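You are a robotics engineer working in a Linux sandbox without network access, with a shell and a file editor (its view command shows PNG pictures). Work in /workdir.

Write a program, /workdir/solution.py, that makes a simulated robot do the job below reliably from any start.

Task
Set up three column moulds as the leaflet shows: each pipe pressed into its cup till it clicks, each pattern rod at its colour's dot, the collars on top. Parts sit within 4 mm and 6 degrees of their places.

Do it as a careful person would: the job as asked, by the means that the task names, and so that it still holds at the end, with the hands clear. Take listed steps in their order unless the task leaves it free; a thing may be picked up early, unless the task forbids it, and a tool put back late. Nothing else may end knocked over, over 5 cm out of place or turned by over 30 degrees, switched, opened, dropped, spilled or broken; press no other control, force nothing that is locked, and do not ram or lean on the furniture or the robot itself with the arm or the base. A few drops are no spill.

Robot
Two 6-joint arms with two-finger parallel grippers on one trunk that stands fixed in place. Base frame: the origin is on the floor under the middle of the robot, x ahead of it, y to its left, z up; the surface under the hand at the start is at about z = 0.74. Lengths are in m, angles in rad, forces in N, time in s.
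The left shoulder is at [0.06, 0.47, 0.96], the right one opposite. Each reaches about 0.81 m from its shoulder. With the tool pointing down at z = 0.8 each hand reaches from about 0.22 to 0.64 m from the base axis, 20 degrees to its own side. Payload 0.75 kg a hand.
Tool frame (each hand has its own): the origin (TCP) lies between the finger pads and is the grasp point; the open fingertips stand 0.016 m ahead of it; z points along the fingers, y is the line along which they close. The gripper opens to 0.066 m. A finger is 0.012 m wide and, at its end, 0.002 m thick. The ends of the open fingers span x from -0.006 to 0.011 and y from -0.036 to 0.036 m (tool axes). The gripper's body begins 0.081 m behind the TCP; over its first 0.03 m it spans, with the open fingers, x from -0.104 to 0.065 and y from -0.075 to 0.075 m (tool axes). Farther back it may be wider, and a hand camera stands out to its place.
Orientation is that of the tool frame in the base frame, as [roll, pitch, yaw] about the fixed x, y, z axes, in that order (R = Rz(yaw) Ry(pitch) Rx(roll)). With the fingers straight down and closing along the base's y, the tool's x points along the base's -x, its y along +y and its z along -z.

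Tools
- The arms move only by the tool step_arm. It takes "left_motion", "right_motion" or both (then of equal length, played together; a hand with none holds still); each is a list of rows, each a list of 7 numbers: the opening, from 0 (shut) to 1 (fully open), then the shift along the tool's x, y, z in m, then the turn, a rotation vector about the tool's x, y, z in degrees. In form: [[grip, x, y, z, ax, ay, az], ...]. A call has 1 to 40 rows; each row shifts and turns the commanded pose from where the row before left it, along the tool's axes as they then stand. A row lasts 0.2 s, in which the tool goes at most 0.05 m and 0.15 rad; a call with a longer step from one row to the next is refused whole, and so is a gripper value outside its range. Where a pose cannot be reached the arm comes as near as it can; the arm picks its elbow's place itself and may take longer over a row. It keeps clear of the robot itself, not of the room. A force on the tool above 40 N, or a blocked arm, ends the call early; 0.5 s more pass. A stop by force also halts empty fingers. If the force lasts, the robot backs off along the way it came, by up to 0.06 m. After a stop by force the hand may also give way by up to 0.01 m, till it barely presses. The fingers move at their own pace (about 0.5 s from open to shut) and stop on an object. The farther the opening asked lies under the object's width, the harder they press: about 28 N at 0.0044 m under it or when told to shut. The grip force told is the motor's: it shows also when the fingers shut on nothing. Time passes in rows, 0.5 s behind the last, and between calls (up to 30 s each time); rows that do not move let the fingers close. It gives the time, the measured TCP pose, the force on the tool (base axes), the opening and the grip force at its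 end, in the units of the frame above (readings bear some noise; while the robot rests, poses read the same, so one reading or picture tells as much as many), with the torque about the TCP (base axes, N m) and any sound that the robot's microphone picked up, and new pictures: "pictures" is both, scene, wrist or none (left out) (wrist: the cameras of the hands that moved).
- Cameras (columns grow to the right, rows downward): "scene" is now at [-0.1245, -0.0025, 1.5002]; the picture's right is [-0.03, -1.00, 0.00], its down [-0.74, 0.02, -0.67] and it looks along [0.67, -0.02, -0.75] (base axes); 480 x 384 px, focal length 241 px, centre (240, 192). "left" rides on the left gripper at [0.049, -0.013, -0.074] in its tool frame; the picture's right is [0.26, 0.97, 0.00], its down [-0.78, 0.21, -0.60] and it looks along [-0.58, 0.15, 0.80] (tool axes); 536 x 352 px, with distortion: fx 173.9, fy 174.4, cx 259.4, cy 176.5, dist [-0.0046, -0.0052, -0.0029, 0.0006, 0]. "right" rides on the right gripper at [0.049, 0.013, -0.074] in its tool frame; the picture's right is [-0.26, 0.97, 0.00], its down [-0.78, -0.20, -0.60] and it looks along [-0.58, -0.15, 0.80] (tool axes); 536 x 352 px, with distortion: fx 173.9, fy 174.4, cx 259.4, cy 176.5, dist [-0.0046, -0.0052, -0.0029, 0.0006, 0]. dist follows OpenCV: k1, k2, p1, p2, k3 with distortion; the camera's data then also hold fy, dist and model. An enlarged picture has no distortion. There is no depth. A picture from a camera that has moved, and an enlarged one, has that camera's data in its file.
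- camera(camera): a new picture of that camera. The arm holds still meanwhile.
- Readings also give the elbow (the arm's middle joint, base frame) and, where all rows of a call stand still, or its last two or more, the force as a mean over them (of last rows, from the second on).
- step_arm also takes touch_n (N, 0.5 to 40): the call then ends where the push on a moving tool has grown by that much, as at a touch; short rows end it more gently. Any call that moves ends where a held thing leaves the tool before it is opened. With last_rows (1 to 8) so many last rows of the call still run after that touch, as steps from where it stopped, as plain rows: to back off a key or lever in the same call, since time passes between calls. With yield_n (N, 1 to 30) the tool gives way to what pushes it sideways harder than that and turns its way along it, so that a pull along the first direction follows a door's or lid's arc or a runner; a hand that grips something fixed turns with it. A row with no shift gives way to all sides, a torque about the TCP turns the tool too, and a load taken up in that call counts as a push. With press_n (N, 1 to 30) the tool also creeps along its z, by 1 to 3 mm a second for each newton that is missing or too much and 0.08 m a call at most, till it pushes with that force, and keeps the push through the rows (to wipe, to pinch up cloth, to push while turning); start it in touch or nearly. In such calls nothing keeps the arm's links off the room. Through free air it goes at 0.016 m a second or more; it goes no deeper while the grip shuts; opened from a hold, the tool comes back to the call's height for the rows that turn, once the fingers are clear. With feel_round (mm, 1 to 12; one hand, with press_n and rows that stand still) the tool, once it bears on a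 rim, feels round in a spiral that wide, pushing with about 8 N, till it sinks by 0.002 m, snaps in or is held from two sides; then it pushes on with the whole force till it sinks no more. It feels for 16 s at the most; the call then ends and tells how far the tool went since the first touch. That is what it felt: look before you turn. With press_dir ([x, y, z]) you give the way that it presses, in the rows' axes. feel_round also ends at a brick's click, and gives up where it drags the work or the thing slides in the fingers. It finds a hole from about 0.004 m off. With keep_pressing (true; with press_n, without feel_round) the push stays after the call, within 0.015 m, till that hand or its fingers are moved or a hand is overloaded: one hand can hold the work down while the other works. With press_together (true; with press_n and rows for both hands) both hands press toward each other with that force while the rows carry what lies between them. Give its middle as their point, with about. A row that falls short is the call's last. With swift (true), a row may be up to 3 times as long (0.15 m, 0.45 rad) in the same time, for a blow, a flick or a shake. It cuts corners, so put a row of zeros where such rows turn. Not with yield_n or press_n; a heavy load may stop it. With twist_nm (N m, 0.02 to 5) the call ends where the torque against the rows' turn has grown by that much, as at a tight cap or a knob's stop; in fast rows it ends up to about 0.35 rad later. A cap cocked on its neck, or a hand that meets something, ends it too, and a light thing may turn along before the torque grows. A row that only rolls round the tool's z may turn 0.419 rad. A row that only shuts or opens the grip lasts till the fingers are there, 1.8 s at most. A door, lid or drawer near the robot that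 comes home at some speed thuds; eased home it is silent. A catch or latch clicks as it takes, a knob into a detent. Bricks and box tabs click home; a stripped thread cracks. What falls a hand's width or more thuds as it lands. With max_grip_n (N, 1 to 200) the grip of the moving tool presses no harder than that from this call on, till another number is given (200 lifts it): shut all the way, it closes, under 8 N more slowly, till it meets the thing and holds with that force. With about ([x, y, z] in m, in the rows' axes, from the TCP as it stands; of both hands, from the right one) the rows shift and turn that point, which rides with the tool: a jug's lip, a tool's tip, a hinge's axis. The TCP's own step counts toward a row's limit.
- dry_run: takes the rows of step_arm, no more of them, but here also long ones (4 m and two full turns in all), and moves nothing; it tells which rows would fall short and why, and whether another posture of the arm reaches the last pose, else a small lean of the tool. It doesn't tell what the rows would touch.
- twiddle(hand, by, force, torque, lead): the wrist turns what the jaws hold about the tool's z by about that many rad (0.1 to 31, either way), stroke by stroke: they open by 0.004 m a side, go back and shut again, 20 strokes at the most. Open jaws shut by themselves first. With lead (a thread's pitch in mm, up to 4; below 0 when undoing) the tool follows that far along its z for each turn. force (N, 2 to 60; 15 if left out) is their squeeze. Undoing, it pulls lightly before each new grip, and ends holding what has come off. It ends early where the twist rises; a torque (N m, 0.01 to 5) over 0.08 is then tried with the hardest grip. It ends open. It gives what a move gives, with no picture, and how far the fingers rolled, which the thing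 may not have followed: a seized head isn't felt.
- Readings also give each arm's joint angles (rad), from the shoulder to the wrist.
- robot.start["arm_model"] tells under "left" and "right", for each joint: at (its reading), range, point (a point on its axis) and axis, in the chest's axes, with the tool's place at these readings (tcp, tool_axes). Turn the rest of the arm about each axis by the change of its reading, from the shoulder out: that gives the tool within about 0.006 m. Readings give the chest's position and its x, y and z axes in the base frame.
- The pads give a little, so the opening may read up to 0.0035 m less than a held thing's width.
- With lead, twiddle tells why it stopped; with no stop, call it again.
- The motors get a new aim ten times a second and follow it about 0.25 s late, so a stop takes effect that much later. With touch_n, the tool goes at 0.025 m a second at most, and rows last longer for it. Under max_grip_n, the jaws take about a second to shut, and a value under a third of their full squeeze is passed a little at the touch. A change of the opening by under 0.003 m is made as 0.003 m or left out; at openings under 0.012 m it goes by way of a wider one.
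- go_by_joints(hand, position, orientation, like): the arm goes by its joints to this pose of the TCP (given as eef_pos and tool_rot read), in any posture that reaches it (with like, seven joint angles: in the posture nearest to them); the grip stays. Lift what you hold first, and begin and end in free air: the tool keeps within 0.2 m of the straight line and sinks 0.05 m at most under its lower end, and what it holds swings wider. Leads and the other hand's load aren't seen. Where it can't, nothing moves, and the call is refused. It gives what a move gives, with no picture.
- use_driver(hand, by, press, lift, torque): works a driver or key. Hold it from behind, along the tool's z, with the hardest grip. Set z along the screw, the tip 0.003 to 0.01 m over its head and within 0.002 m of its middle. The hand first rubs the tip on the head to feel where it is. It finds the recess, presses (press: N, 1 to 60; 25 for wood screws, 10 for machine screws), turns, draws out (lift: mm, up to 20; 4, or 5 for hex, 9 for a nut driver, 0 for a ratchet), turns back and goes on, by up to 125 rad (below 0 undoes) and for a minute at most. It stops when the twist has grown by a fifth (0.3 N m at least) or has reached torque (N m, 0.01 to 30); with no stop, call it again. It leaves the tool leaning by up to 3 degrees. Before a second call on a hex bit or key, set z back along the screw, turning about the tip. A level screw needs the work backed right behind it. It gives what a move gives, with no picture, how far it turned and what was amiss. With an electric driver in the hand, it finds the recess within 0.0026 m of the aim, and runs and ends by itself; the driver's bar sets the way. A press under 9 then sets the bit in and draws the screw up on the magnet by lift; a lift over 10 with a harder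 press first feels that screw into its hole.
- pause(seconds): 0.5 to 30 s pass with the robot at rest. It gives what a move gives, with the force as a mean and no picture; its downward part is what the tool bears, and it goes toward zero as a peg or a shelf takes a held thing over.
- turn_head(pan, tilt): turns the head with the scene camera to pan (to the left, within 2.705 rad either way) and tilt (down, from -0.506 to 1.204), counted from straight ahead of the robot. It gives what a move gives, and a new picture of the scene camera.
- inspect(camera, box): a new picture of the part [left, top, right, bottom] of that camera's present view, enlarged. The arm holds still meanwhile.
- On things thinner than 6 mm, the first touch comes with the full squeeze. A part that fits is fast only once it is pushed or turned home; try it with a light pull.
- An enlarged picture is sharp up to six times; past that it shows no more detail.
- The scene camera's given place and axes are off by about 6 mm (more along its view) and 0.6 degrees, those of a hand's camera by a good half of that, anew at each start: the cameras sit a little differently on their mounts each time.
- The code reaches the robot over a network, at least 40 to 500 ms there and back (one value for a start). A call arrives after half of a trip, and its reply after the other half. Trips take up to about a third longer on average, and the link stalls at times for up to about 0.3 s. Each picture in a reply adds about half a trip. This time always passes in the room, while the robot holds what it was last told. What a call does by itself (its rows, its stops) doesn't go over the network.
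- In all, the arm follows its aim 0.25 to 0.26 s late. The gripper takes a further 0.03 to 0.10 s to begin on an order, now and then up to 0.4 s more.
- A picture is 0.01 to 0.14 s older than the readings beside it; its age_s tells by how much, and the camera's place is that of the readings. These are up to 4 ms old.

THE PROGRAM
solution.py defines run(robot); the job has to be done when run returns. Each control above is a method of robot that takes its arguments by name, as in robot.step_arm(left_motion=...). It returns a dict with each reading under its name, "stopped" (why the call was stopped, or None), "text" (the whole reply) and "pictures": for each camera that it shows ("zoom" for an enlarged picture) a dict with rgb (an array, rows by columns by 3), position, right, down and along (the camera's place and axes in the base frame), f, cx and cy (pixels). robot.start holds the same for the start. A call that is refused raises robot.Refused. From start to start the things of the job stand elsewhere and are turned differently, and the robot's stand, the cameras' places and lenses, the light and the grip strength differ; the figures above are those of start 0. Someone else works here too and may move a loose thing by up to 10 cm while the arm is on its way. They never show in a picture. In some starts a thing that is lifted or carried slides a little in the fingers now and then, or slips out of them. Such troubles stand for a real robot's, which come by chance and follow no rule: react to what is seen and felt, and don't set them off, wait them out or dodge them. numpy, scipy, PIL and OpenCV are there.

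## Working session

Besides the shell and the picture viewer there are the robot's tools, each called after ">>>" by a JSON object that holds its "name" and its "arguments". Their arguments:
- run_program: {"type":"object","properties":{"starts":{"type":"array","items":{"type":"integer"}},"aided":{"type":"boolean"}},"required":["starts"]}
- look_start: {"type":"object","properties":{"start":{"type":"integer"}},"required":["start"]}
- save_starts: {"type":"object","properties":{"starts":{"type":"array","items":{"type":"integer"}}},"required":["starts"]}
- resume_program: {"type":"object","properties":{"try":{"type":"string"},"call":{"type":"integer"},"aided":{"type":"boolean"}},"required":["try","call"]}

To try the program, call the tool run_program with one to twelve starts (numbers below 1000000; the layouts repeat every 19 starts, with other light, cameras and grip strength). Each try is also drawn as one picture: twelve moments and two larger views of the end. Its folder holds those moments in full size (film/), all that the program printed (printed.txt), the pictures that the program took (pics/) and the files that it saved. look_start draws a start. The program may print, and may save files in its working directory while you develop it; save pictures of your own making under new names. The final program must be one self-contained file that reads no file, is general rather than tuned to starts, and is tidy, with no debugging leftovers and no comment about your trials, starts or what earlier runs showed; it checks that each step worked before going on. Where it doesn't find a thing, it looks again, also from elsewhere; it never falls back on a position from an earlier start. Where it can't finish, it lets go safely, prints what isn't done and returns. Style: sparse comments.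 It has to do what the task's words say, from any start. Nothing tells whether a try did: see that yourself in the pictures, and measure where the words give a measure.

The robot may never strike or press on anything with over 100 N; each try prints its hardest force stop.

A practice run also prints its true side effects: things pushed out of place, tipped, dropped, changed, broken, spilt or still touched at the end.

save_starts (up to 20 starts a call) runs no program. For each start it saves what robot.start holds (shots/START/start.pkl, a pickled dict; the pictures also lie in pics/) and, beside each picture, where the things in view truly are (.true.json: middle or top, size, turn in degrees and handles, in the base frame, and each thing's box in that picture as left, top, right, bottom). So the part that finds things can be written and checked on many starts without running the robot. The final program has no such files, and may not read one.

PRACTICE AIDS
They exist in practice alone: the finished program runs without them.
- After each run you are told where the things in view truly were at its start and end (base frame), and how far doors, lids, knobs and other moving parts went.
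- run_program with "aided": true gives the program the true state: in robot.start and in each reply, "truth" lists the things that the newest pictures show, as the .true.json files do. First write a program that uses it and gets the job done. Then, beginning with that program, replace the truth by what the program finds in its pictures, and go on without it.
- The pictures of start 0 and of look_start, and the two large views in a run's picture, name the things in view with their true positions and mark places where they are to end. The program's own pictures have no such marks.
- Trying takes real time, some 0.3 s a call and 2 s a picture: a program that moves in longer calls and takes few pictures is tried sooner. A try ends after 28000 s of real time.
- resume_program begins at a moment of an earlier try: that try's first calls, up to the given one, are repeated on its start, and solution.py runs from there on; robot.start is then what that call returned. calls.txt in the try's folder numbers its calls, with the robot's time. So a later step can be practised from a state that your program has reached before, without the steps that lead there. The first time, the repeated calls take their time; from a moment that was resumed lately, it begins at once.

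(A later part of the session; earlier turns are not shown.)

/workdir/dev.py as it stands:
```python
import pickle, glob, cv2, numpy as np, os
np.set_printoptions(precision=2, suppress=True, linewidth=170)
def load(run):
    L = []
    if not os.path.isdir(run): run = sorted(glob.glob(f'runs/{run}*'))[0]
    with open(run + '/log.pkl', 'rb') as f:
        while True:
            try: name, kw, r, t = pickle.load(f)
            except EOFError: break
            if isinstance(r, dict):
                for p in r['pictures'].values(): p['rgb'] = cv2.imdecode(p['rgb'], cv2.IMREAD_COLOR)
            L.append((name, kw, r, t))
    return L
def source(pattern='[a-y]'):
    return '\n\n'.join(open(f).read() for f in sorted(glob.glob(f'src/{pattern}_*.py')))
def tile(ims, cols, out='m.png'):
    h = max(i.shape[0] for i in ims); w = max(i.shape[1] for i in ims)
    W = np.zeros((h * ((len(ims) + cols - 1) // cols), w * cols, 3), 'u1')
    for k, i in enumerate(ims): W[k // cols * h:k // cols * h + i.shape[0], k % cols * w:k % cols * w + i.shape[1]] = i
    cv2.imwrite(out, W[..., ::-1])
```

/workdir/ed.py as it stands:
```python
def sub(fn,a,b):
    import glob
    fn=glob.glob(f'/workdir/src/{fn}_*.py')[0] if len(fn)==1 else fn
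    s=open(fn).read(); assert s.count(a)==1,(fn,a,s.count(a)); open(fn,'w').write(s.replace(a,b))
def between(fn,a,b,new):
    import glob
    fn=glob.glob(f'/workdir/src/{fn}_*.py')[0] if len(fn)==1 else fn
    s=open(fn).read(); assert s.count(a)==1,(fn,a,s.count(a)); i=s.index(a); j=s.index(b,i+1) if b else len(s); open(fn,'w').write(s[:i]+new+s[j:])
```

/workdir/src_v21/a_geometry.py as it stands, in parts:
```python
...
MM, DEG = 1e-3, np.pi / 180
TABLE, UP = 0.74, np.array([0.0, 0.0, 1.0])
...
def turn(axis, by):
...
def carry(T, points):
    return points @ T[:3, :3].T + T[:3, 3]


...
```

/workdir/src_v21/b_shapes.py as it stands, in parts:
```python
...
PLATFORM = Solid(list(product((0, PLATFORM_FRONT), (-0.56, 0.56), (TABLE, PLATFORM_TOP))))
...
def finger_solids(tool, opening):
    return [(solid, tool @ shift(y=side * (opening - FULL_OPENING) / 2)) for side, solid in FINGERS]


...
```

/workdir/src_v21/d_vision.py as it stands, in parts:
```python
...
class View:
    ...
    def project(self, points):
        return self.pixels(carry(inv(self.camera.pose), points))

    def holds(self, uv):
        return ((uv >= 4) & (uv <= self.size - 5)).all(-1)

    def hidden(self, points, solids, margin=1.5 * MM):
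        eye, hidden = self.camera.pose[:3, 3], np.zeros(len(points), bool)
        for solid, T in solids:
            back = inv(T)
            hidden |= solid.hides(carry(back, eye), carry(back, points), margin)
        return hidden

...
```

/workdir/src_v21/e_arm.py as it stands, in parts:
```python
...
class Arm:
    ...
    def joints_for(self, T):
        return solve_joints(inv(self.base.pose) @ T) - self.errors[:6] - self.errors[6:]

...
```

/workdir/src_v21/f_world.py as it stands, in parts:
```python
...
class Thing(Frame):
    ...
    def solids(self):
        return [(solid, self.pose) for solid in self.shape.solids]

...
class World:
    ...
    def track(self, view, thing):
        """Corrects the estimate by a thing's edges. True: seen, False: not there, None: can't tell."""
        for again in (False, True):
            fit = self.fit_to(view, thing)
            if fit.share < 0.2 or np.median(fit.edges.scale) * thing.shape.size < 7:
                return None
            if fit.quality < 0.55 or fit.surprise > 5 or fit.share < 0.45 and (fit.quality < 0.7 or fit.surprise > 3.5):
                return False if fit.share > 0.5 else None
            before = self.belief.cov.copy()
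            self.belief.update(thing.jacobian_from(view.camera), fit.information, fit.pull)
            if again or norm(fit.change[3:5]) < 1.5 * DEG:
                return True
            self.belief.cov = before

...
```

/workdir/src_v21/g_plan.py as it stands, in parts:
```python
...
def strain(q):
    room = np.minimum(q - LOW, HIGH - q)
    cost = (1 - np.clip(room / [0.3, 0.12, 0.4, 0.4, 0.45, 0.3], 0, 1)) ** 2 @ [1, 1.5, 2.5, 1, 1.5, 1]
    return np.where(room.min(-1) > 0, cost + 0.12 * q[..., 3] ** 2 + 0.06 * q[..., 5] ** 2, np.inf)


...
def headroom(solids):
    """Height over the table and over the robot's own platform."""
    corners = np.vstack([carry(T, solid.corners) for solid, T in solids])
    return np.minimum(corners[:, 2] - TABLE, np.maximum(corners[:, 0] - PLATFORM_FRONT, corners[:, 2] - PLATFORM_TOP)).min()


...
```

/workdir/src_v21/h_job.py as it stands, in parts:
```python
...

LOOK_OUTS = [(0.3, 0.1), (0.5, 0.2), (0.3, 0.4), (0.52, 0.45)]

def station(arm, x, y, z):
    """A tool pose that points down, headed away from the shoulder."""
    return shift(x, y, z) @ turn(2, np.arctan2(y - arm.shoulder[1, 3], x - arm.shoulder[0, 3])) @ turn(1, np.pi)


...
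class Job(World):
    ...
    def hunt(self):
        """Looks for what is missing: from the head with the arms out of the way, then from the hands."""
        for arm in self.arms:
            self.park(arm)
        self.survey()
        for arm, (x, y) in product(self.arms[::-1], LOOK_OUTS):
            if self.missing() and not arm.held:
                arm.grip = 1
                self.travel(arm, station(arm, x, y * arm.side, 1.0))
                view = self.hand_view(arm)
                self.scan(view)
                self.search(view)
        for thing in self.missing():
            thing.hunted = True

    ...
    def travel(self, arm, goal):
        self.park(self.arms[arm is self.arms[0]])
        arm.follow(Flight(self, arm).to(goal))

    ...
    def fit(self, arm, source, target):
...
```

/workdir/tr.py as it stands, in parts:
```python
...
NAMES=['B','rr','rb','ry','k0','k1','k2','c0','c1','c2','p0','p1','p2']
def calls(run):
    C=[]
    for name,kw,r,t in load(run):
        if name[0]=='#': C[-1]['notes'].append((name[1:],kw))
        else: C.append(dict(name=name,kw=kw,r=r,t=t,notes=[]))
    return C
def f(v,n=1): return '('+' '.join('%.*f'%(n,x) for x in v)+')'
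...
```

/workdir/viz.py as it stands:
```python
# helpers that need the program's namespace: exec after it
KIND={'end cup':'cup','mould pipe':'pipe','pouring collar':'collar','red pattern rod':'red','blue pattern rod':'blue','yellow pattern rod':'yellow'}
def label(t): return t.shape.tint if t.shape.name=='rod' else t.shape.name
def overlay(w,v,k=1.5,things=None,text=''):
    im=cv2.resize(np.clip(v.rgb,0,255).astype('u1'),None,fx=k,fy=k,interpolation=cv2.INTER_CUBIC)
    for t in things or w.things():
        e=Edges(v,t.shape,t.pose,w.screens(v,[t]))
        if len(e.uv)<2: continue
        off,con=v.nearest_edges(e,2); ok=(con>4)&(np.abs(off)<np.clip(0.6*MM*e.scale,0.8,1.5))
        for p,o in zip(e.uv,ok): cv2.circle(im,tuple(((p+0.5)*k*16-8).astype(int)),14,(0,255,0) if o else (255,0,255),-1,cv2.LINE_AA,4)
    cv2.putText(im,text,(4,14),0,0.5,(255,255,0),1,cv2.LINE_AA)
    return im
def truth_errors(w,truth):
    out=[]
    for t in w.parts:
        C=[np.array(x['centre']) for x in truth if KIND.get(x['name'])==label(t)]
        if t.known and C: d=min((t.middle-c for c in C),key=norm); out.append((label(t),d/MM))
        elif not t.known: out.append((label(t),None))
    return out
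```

```bash
cd /workdir && export OMP_NUM_THREADS=1 && python3 tr.py 022_start33 p 559 574 590 569 && python3 - <<'E'
from tr import *
C=calls('022_start33')
for n in (554,556,559,571,574,587,590):
    for m,k in C[n]['notes']:
        if m=='track': print(n,NAMES[k['i']],k['r'],'q%.2f s%.2f !%.1f'%(k['q'],k['share'],k['surprise']),f(k['fit'][:3,3]/MM),f(k['pose'][:3,3]/MM))
E
```

```text
554 k0 True q0.75 s1.00 !0.5 (779.2 -526.5 740.3) (779.3 -526.6 739.8)
556 k0 True q0.77 s1.00 !0.5 (779.2 -526.4 740.3) (779.2 -526.6 739.8)
559 k0 False q0.52 s1.00 !0.2 (779.2 -526.6 740.0) (779.2 -526.6 739.8)
571 k0 True q0.85 s1.00 !0.1 (778.6 -526.6 739.9) (778.6 -526.5 740.0)
574 k0 False q0.51 s1.00 !0.4 (778.7 -526.0 740.4) (778.6 -526.5 740.0)
587 k0 True q0.81 s1.00 !0.3 (778.6 -526.4 740.7) (778.5 -526.4 740.0)
590 k0 True q0.59 s1.00 !0.3 (778.6 -526.2 739.9) (778.5 -526.4 740.0)
```

View /workdir/m.png

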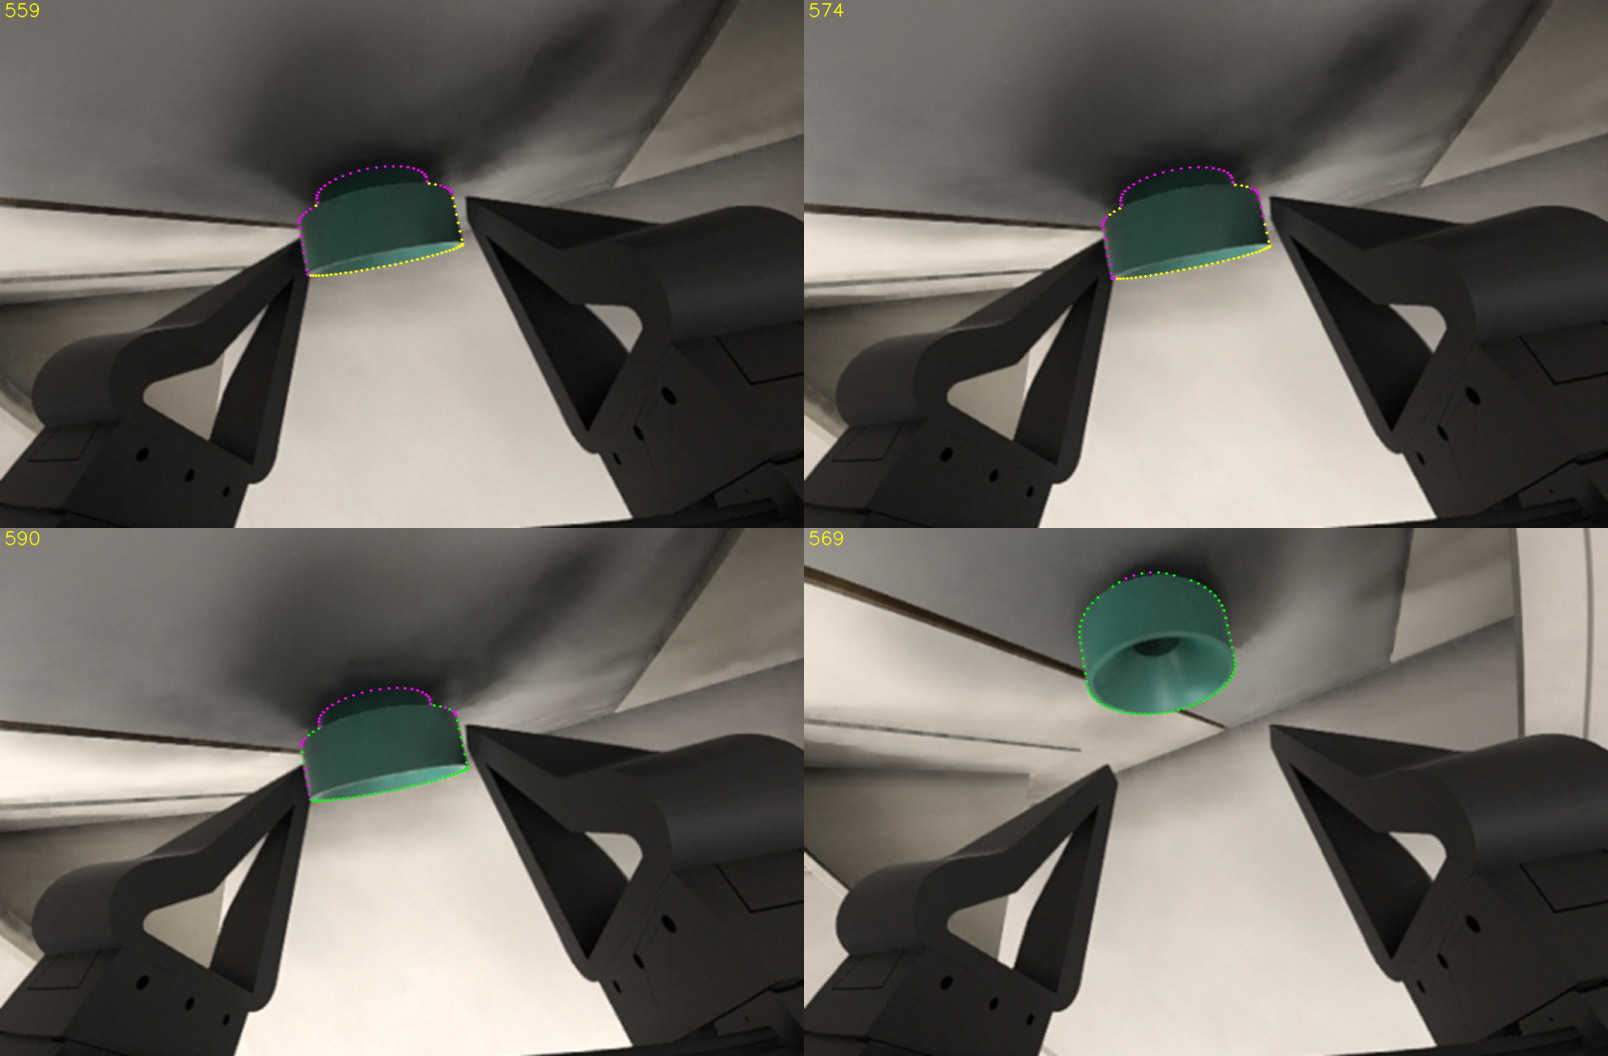

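```bash
cd /workdir && export OMP_NUM_THREADS=1 && python3 - <<'E'
from ed import *
sub('f',"""                return False if fit.share > 0.5 else None
""","""                return False if fit.share > 0.5 and (fit.quality < 0.4 or fit.surprise > 2) else None
""")
E
python3 - <<'E'
from tr import *
C=calls('022_start31')
for n,c in enumerate(C):
    for m,k in c['notes']:
        if m=='search': print(n,'head' if k['head'] else 'hand',[(NAMES[i],kn) for i,kn in zip(k['i'],k['known'])]) if 170<n<215 else None
E
cat runs/022_start31/printed.txt | head -40; ls runs/022_start31
```

```text
188 head [('p1', False)]
190 hand [('p1', False)]
192 hand [('p1', False)]
194 hand [('p1', False)]
196 hand [('p1', False)]
199 hand [('p1', False)]
201 hand [('p1', False)]
203 hand [('p1', False)]
205 hand [('p1', False)]
setback: test drop
setback: a cup is not where it was
setback: a cup is not where it was
setback: test drop
setback: test drop
setback: test drop
setback: test drop
setback: test drop
not done: the pipe of mould 3 from the left is not in place
not done: the rod of mould 3 from the left is not in place
not done: the collar of mould 2 from the left is not in place
not done: the collar of mould 3 from the left is not in place
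calls.txt
film
film.png
log.pkl
pics
printed.txt
solution.py
```

```bash
cd /workdir && export OMP_NUM_THREADS=1 && python3 t_re.py 022_start31:188,199,201,203 | cut -c1-400 && ls -la m.png
```

```text
022_start31 188 t11 [('pipe', False)] | 
022_start31 199 t18 [('pipe', False)] | 
022_start31 201 t10 [('pipe', False)] | 
022_start31 203 t10 [('pipe', False)] | 
-rw-r--r-- 1 agent agent 1906958 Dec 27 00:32 m.png
```

View /workdir/m.png

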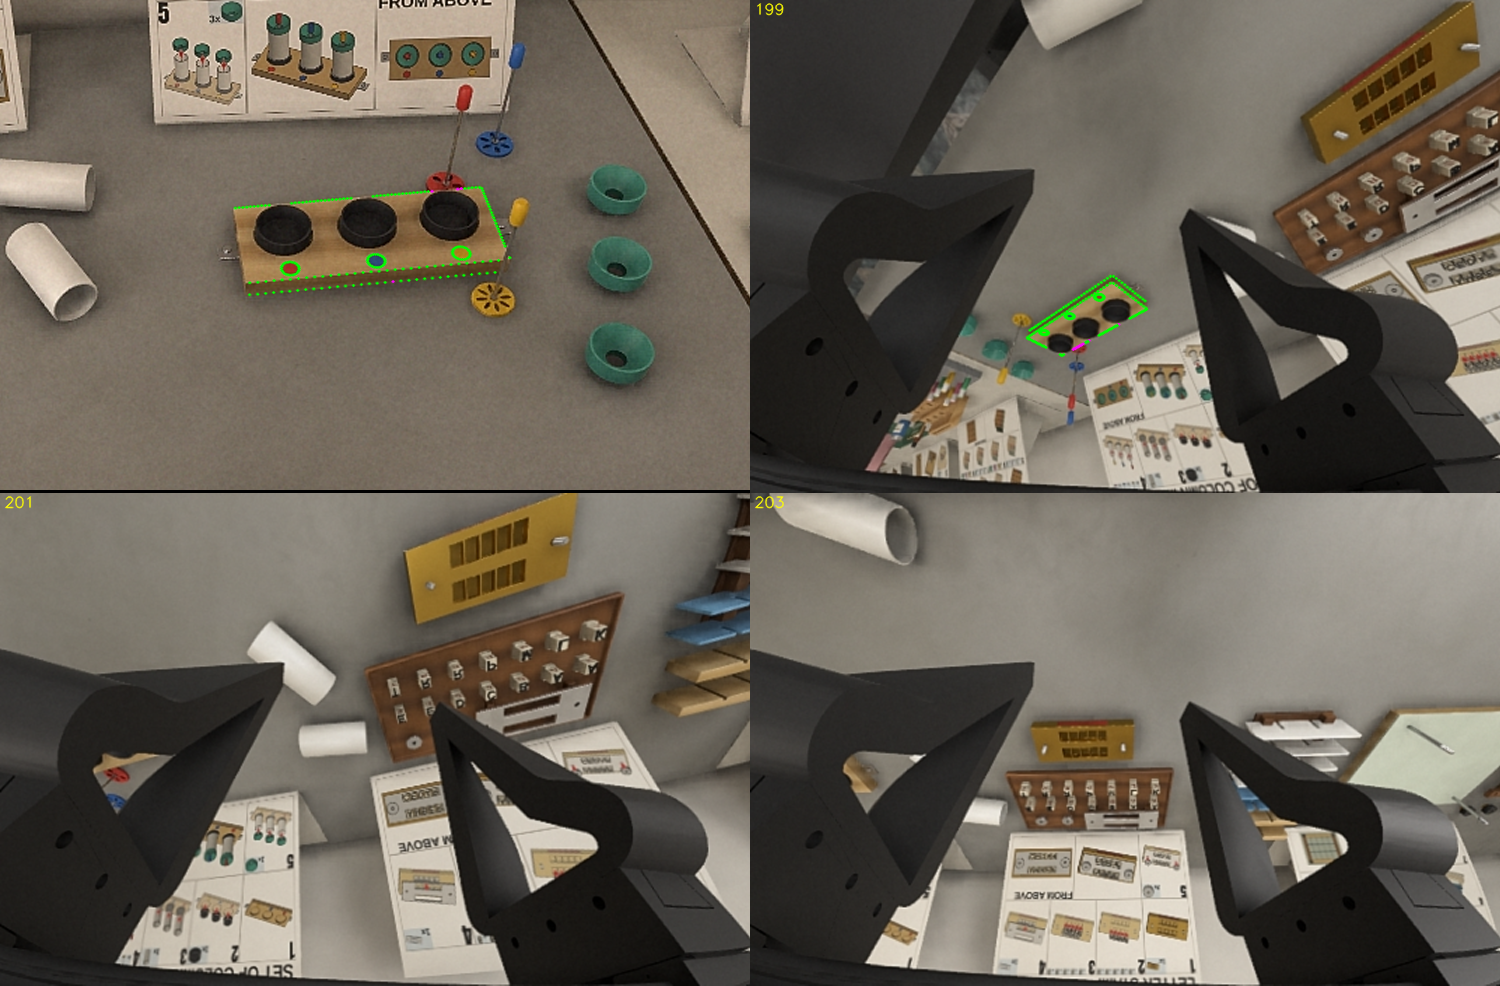

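```bash
cd /workdir && export OMP_NUM_THREADS=1 && cat > t_cover.py <<'E'
from tr import *
import types
exec(source('[a-h]'))
C=calls('022_start31'); w=World(types.SimpleNamespace(start=C[0]['r']))
xs,ys=np.arange(0.21,0.75,0.03),np.arange(0.55,-0.7,-0.03)
def cover(a,T):
    q=a.joints_for(T); a.q=q; a.opening=0.066; v=View(C[0]['r']['pictures'][a.name],a.camera)
    pts=np.array([(x,y,TABLE+0.025) for x in xs for y in ys]); ok=np.zeros(len(pts))
    offs=np.array([(0,0,0),(0,0.05,0),(0,-0.05,0),(0.025,0.025,0),(-0.025,-0.025,0),(0.025,-0.025,0),(-0.025,0.025,0)])
    for o in offs:
        P=pts+o; loc=carry(inv(a.camera.pose),P)
        ok+=v.holds(v.project(P))&~v.hidden(P,[(PLATFORM,np.eye(4))]+finger_solids(a.pose,0.066))&(loc[:,2]>0.05)&(norm(loc,axis=1)<0.52)
    return (ok>=6).reshape(len(xs),-1),strain(q),headroom(a.solids()[:-1])
def show(L):
    tot=0
    for a in w.arms:
        for x,y,z,p in L:
            c,s,h=cover(a,station(a,x,y*a.side,z)@turn(1,p*DEG)); tot=tot+c.astype(int)
            if a.side>0: print((x,y,z,p),'strain %.1f room %.2f'%(s,h))
    for x,row in list(zip(xs,tot))[::-1]: print('%.2f'%x,''.join(str(v) if v else '.' for v in row))
if __name__=='__main__':
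    show([(x,y,1.0,0) for x,y in LOOK_OUTS])
    show(eval(sys.argv[1]))
E
python3 t_cover.py "[(0.27,0.1,1.0,25),(0.5,0.2,1.0,0),(0.27,0.42,1.0,25),(0.52,0.45,1.0,0)]"
```

```text
(0.3, 0.1, 1.0, 0) strain 0.0 room 0.15
(0.5, 0.2, 1.0, 0) strain 0.0 room 0.24
(0.3, 0.4, 1.0, 0) strain 0.0 room 0.15
(0.52, 0.45, 1.0, 0) strain 0.0 room 0.24
0.75 1111111....111111122111111.....11211111...
0.72 111221.....111111222211111.....1222111....
0.69 112222.....111111122111111.....1222211....
0.66 1222221.1.11111111.1111111.1..1122222.....
0.63 22333322232222221....1222122222233322.....
0.60 2233333234433222.1..1122234443333333221.11
0.57 223333344444322111111212234444433332211111
0.54 222333444443322211111232333444443332211111
0.51 112334444433332221211223333344443332111111
0.48 111224444422232232442222322244442221111112
0.45 111221222222334444444444332222211221111222
0.42 111111111111344444444444431111111111.12222
0.39 11111111.11223344444443322211.111111111112
0.36 11111111..111333334333322111..111111111111
0.33 111111111112223323223222221111111111111111
0.30 111111111111222222122222211111111111111111
0.27 111111111111112222122222111111111111111111
0.24 111111111111111221112221111111111111111111
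0.21 ................122211....................
(0.27, 0.1, 1.0, 25) strain 0.9 room 0.15
(0.5, 0.2, 1.0, 0) strain 0.0 room 0.24
(0.27, 0.42, 1.0, 25) strain 0.0 room 0.15
(0.52, 0.45, 1.0, 0) strain 0.0 room 0.24
0.75 1111111....111111122111111.....11211111...
0.72 111221.....111111222211111.....1222111....
0.69 112222.....111111122111111.....1222211....
0.66 1222221.1.11111111.1111111.1..1122222.....
0.63 22333322211122221....1222111122233332.....
0.60 3333333223322222....1122222332333333321.11
0.57 333333334433222111.11212223343333333321111
0.54 333333344432223211111232222344333333321111
0.51 223333444422232221221223222344433333211111
0.48 122224444411122223442222211244442222211111
0.45 122222222221223334444333221232222222211111
0.42 .1112222211123334444443332.112222111111111
0.39 .11122221111122444444422112111222211.....1
0.36 ..1222221122233333433332222111222211......
0.33 ..1122211122223322222222222211122211......
0.30 ..1112211111222222222222221111121111.....1
0.27 111111111111111122222211111111111111111111
0.24 111111..1111111111..1111111111.11111111111
0.21 11111111.12222211...112222221.111111111111
```

```bash
cd /workdir && export OMP_NUM_THREADS=1 && python3 t_cover.py "[(0.27,0.1,1.0,12),(0.5,0.2,1.0,0),(0.27,0.42,1.0,12),(0.52,0.45,1.0,0)]" | tail -23
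```

```text
(0.27, 0.1, 1.0, 12) strain 0.0 room 0.15
(0.5, 0.2, 1.0, 0) strain 0.0 room 0.24
(0.27, 0.42, 1.0, 12) strain 0.0 room 0.15
(0.52, 0.45, 1.0, 0) strain 0.0 room 0.24
0.75 1111111....111111122111111.....11211111...
0.72 111221.....111111222211111.....1222111....
0.69 112222.....111111122111111.....1222211....
0.66 1222221.1.11111111.1111111.1..1122222.....
0.63 22222211111122221....1222111111122222.....
0.60 2333333223322222.....122222332333333321.11
0.57 333333334442222111..1112223443333333311111
0.54 233333344443222211111232223444433333311111
0.51 123333444433222221111223223344443333211111
0.48 122224444422122222442222222244443222211111
0.45 122232222222323334443333222222222222111111
0.42 ..1112221111333434444333331112222111.11111
0.39 ..1111221112233444444433221111221111.....1
0.36 ..1111111112233333433332222111111111.....1
0.33 1111111.1112223322222222222111.111111.1111
0.30 1111111..11112222222222221111..11111111111
0.27 11111111..111122212222221111.1111111111111
0.24 11111111111222222...1222222111111111111111
0.21 11111111111122221...2222221111111111111111
```

```bash
cd /workdir && export OMP_NUM_THREADS=1 && python3 - <<'E'
from ed import *
sub('h',"LOOK_OUTS = [(0.3, 0.1), (0.5, 0.2), (0.3, 0.4), (0.52, 0.45)]","LOOK_OUTS = [(0.27, 0.1, 12), (0.5, 0.2, 0), (0.27, 0.42, 12), (0.52, 0.45, 0)]")
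sub('h',"for arm, (x, y) in product(self.arms[::-1], LOOK_OUTS):","for arm, (x, y, lean) in product(self.arms[::-1], LOOK_OUTS):")
sub('h',"self.travel(arm, station(arm, x, y * arm.side, 1.0))","self.travel(arm, station(arm, x, y * arm.side, 1.0) @ turn(1, lean * DEG))")
E
cat > t_ls.py <<'E'
from tr import *
C=calls(sys.argv[1]); a,b=int(sys.argv[2]),int(sys.argv[3])
for n,c in enumerate(C):
    for m,k in c['notes']:
        if not a<=n<=b: continue
        if m=='search': print(n,'head' if k['head'] else 'hand',' '.join(NAMES[i]+(f(mi/MM,0)+'%d°'%np.degrees(np.arccos(np.clip(p[2,2],-1,1))) if kn else '-') for i,kn,p,mi in zip(k['i'],k['known'],k['pose'],k['middle'])))
        if m=='setback': print(n,'SETBACK',k['why'])
        if m=='move': print(n,'move',NAMES[k['i']],k['arm'],'slot',k['slot'],'cost',f(k['cost']))
E
python3 t_ls.py 022_start26 100 200; python3 t_ls.py 022_start31 0 130;  python3 t_ls.py 022_start29 0 200
```

```text
103 move c0 right slot 2 cost (0.0 0.0)
117 SETBACK test drop
126 head c0(481 -230 781)36°
126 move c0 right slot 2 cost (1.1 0.0)
128 SETBACK a cup lies otherwise than it seemed
128 move c0 right slot 2 cost (2.5 0.0)
131 hand c0(489 -233 772)18°
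131 SETBACK a cup is not where it was
131 move c0 right slot 2 cost (2.0 0.0)
136 hand c0(491 -235 772)21°
136 SETBACK a cup is not where it was
136 move c0 right slot 2 cost (1.1 0.1)
140 hand c0-
140 SETBACK a cup is not where it was
147 head c0(482 -230 781)41°
147 move c0 right slot 2 cost (1.3 0.1)
150 hand c0-
150 SETBACK a cup is not where it was
157 head c0-
159 hand c0-
161 hand c0-
163 hand c0(478 -241 786)80°
163 move c0 right slot 2 cost (1.0 0.5)
166 hand c0-
166 SETBACK a cup is not where it was
173 head c0(481 -230 781)37°
173 move c0 right slot 2 cost (1.1 0.1)
177 hand c0-
177 SETBACK a cup is not where it was
184 head c0-
186 hand c0-
188 hand c0-
190 hand c0(478 -241 792)68°
190 move c0 right slot 2 cost (1.2 0.5)
194 hand c0-
194 SETBACK a cup is not where it was
11 head B(556 -222 759)0° rr(638 -327 805)0° rb(694 -398 810)0° ry(467 -332 810)0° k0(485 -464 754)0° k1(590 -500 754)0° k2(378 -424 754)0° c0(309 -99 751)0° c1(565 10 751)0° c2(414 -85 751)0° p0(534 107 765)89° p1(422 165 765)90° p2(660 115 765)90°
22 move c2 right slot 0 cost (0.0 0.0)
53 move c0 right slot 1 cost (0.0 0.0)
79 move c1 right slot 2 cost (0.7 1.0)
94 SETBACK test drop
103 head c1(478 -254 768)107°
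103 move c1 right slot None cost (1.9 0.2)
106 hand c1(483 -255 762)14°
106 SETBACK a cup is not where it was
106 move c1 right slot 2 cost (2.0 0.4)
110 hand c1(484 -255 762)27°
110 SETBACK a cup is not where it was
110 move c1 right slot 2 cost (1.6 0.4)
11 head B(512 -332 759)0° rr(523 -567 810)0° rb(594 -435 804)0° ry(436 -522 810)0° k0(323 -615 754)0° k1(621 -523 754)0° k2(624 -616 754)0° c0(481 -114 751)0° c1(619 -170 751)0° c2(377 -263 751)0° p0(615 -13 765)90° p1(496 -7 765)89° p2(371 33 765)89°
22 move c2 right slot 0 cost (0.0 0.0)
48 move c0 right slot 1 cost (0.0 0.0)
51 hand c0-
51 SETBACK a cup is not where it was
58 head c0(428 -122 751)0°
58 move c0 right slot 1 cost (0.0 0.0)
84 move c1 right slot 2 cost (0.0 0.2)
101 SETBACK test drop
110 head c1(423 -274 749)0°
110 move c1 right slot 2 cost (0.2 0.2)
136 move p2 right slot 0 cost (0.5 0.5)
151 SETBACK test drop
160 head p2(267 -38 765)90°
160 move p2 right slot 0 cost (0.2 0.4)
188 move p1 right slot 1 cost (1.0 0.9)
```

```bash
cd /workdir && export OMP_NUM_THREADS=1 && python3 tr.py 022_start26 p 127 129 130 135 && ls -la m.png && cp m.png m1.png && python3 t_re.py 022_start26:126,131 022_start31:103,106 | cut -c1-420
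```

```text
Traceback (most recent call last):
  File "/workdir/tr.py", line 29, in <module>
    tile([picture(C[n],1.5 if len(N)>2 else 2,str(n)) for n in N],2 if len(N)<7 else 3)
          ~~~~~~~^^^^^^^^^^^^^^^^^^^^^^^^^^^^^^^^^^^^
  File "/workdir/tr.py", line 18, in picture
    p=list(c['r']['pictures'].values())[0]; im=cv2.resize(p['rgb'],None,fx=scale,fy=scale,interpolation=cv2.INTER_CUBIC)
      ~~~~~~~~~~~~~~~~~~~~~~~~~~~~~~~~~^^^
IndexError: list index out of range
```

View /workdir/m1.png

```text
The path /workdir/m1.png does not exist. Please provide a valid path.
```

View /workdir/m.png

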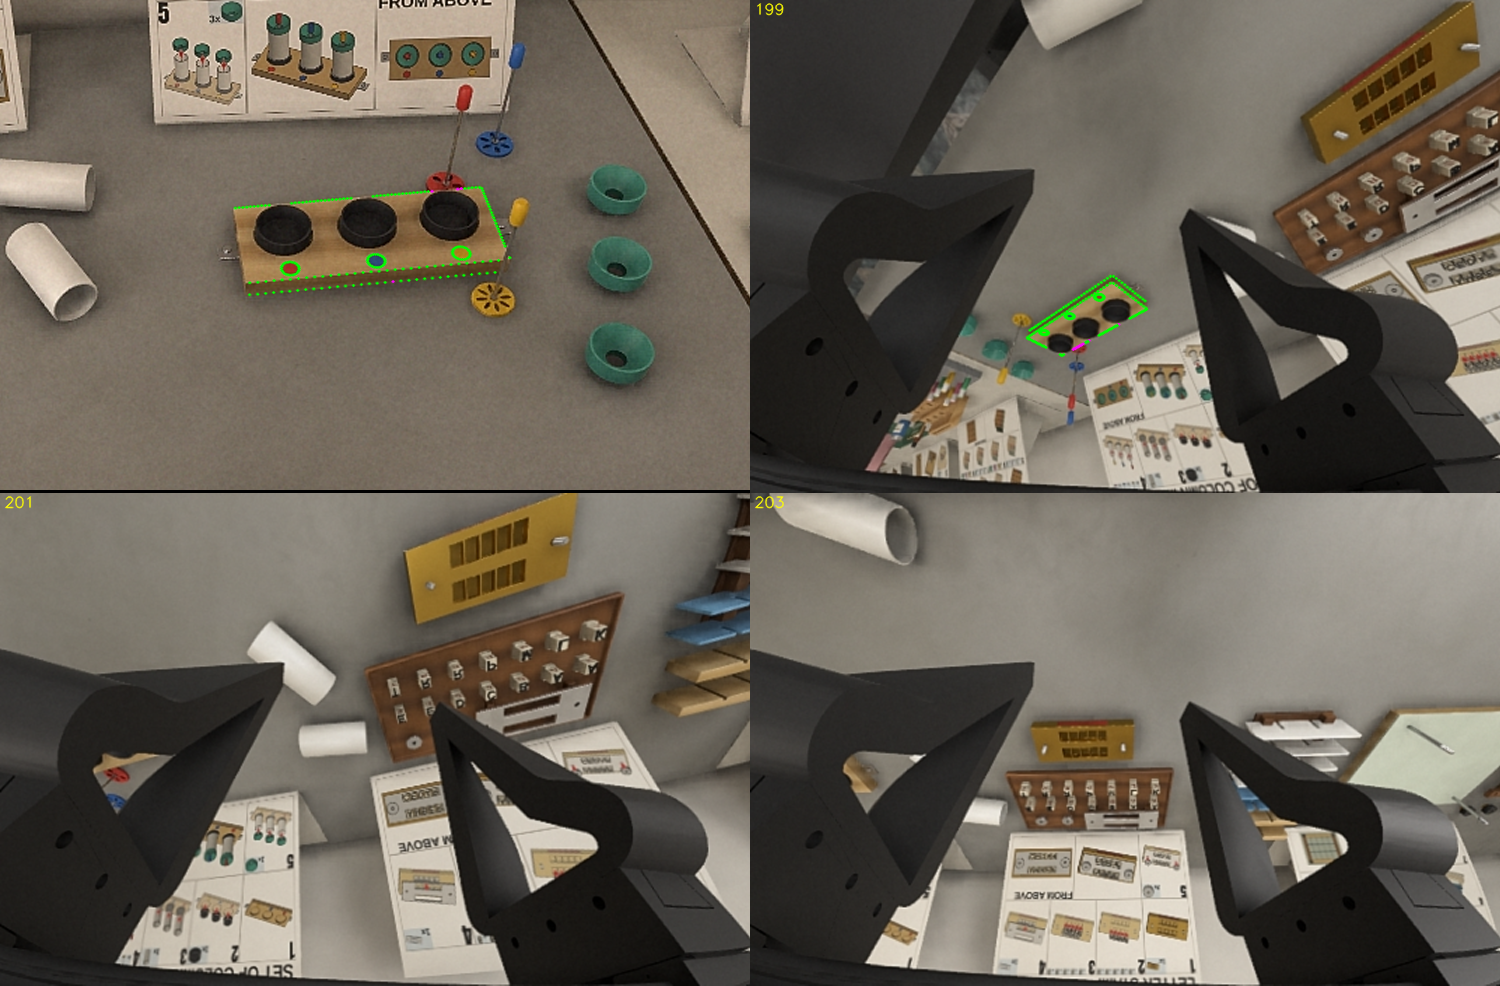

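```bash
cd /workdir && export OMP_NUM_THREADS=1 && rm m.png; python3 t_re.py 022_start26:126,131,140 022_start31:106 | cut -c1-420; ls -la m.png
```

```text
022_start26 126 t3 [('cup', True)] | c(-22 -63 30) 1° q0.97 s0.68 !2.6 ok | c(-27 -61 35) 92° q0.95 s0.74 !1.3 ok | c(-29 -60 39) 41° q0.90 s0.88 !0.9 ok | c(-24 -62 30) 5° q0.87 s1.00 !4.6 ok
022_start26 131 t7 [('cup', True)] | c(-24 -62 30) 13° q0.95 s1.00 !1.6 ok | c(6 -87 18) 7° q0.73 s0.58 !1.5 NO
022_start26 140 t8 [('cup', True)] | c(-22 -62 30) 31° q0.77 s0.90 !2.1 ok | c(8 287 21) 25° q0.75 s1.00 !1.5 NO | c(-21 -65 30) 10° q0.71 s0.86 !1.0 ok
022_start31 106 t9 [('cup', True)] | c(-73 -33 21) 27° q0.89 s0.99 !2.7 ok | c(-73 -33 21) 15° q0.80 s1.00 !2.6 ok | c(-72 -34 22) 20° q0.69 s0.91 !2.4 ok
-rw-r--r-- 1 agent agent 1669694 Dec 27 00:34 m.png
```

View /workdir/m.png

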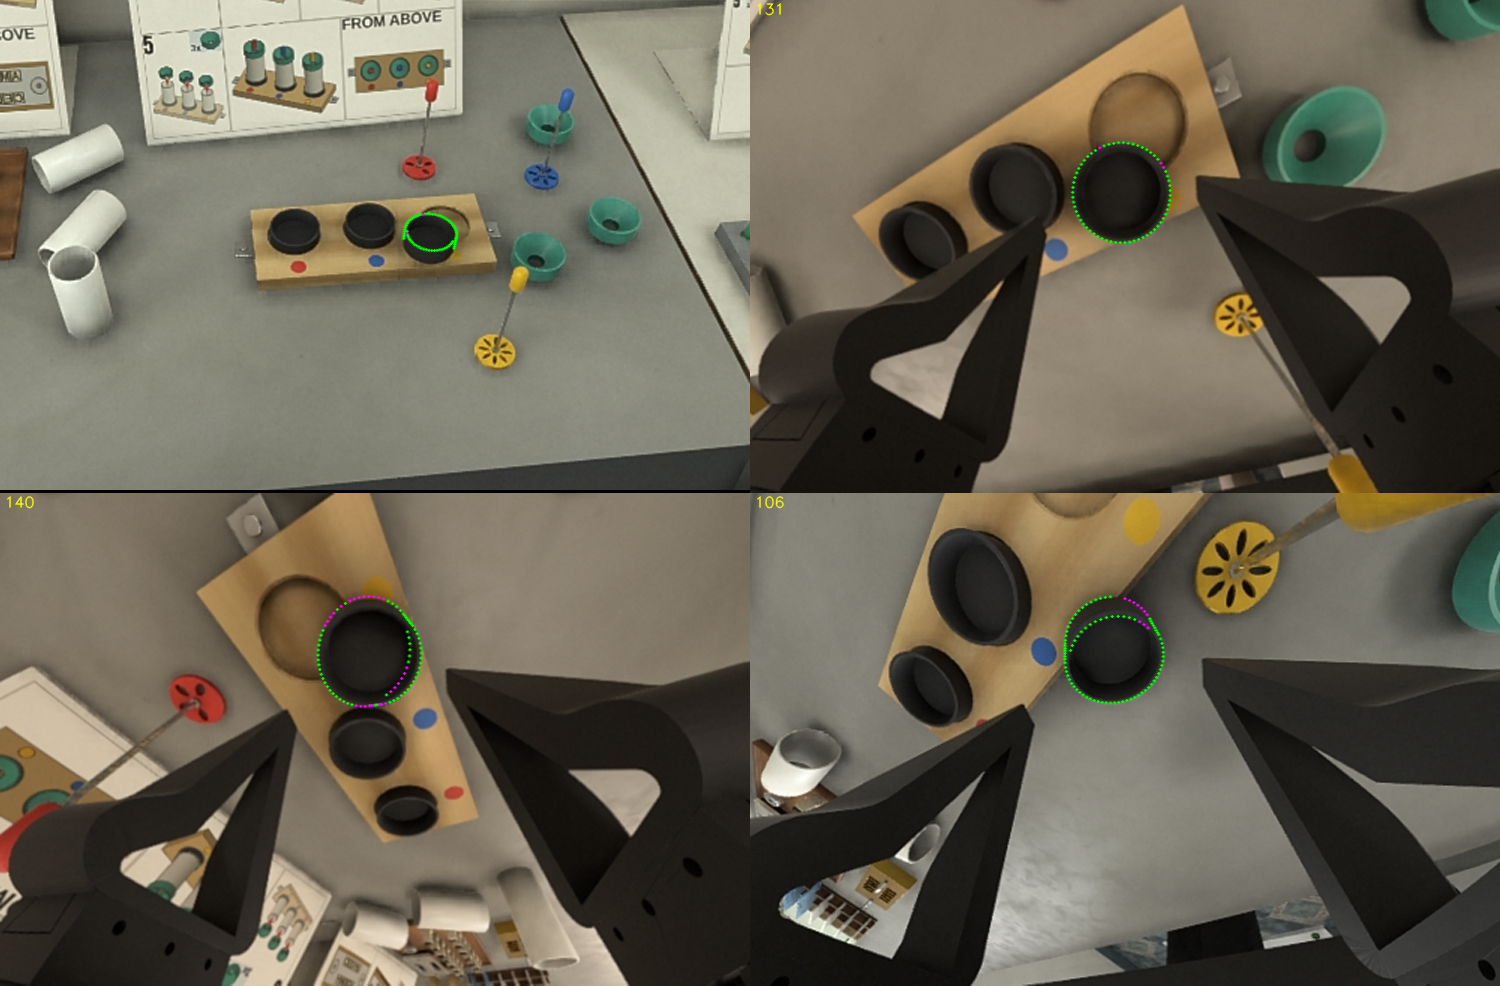

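```bash
cd /workdir && export OMP_NUM_THREADS=1 && rm m.png; python3 t_ls.py 022_start27 380 600 | cut -c1-150 | grep -v "hand.*-$" | head -30; python3 t_ls.py 022_start30 320 600 | cut -c1-150 | grep -v "hand.*-$" | head -30; tail -5 runs/022_start27/printed.txt
```

```text
402 move rr right slot 0 cost (0.2 0.1)
413 SETBACK test drop
422 head rr-
428 hand rr(667 -180 756)94°
428 move rb right slot 1 cost (0.1 0.0)
441 SETBACK test drop
450 head rr(690 -148 755)95° rb-
467 move ry right slot 2 cost (0.0 0.0)
500 move k1 right slot 2 cost (0.1 0.0)
513 SETBACK test drop
522 head rb- k1-
539 move k0 right slot 2 cost (0.1 0.0)
578 head rb- k1-
334 SETBACK test drop
343 head rr-
347 hand rr(420 -218 795)117°
347 move rr right slot None cost (0.0 0.0)
350 SETBACK a rod is not where it was
357 head rr-
365 hand rr(661 -209 755)95°
365 move rr right slot None cost (2.0 0.0)
368 SETBACK a rod is not where it was
375 head rr-
383 hand rr(661 -209 755)95°
383 move rr right slot None cost (1.9 0.0)
387 SETBACK a rod is not where it was
394 head rr-
402 hand rr(661 -209 755)95°
402 move rr right slot None cost (1.9 0.0)
406 SETBACK a rod is not where it was
413 head rr-
417 hand rr(419 -218 795)117°
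417 move rr right slot None cost (0.0 0.0)
421 SETBACK a rod is not where it was
428 head rr-
432 hand rr(415 -218 778)105°
432 move rr right slot None cost (0.8 3.6)
442 SETBACK the fingers missed a rod
449 head rr(497 -205 791)79°
449 move rr right slot 0 cost (0.5 0.0)
452 SETBACK a rod is not where it was
459 head rr-
476 move rb right slot 1 cost (0.1 0.0)
setback: test drop
not done: the rod of mould 1 from the left is not in place
not done: the rod of mould 2 from the left is not in place
not done: the collar of mould 1 from the left is not in place
not done: the collar of mould 2 from the left is not in place
```

```bash
cd /workdir && export OMP_NUM_THREADS=1 && python3 t_re.py 022_start27:422,522 022_start30:343,347 | cut -c1-420; ls -la m.png
```

```text
022_start27 422 t2 [('red', False)] | 
022_start27 522 t5 [('blue', False), ('collar', False)] | c(76 -424 13) 179° q0.97 s1.00 !0.7 NO | c(75 -424 13) 179° q0.89 s1.00 !2.7 NO | c(74 -423 13) 179° q0.89 s1.00 !4.0 NO | c(74 -423 13) 179° q0.82 s1.00 !4.0 NO
022_start30 343 t3 [('red', False)] | 
022_start30 347 t2 [('red', False)] | 
-rw-r--r-- 1 agent agent 1822487 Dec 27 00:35 m.png
```

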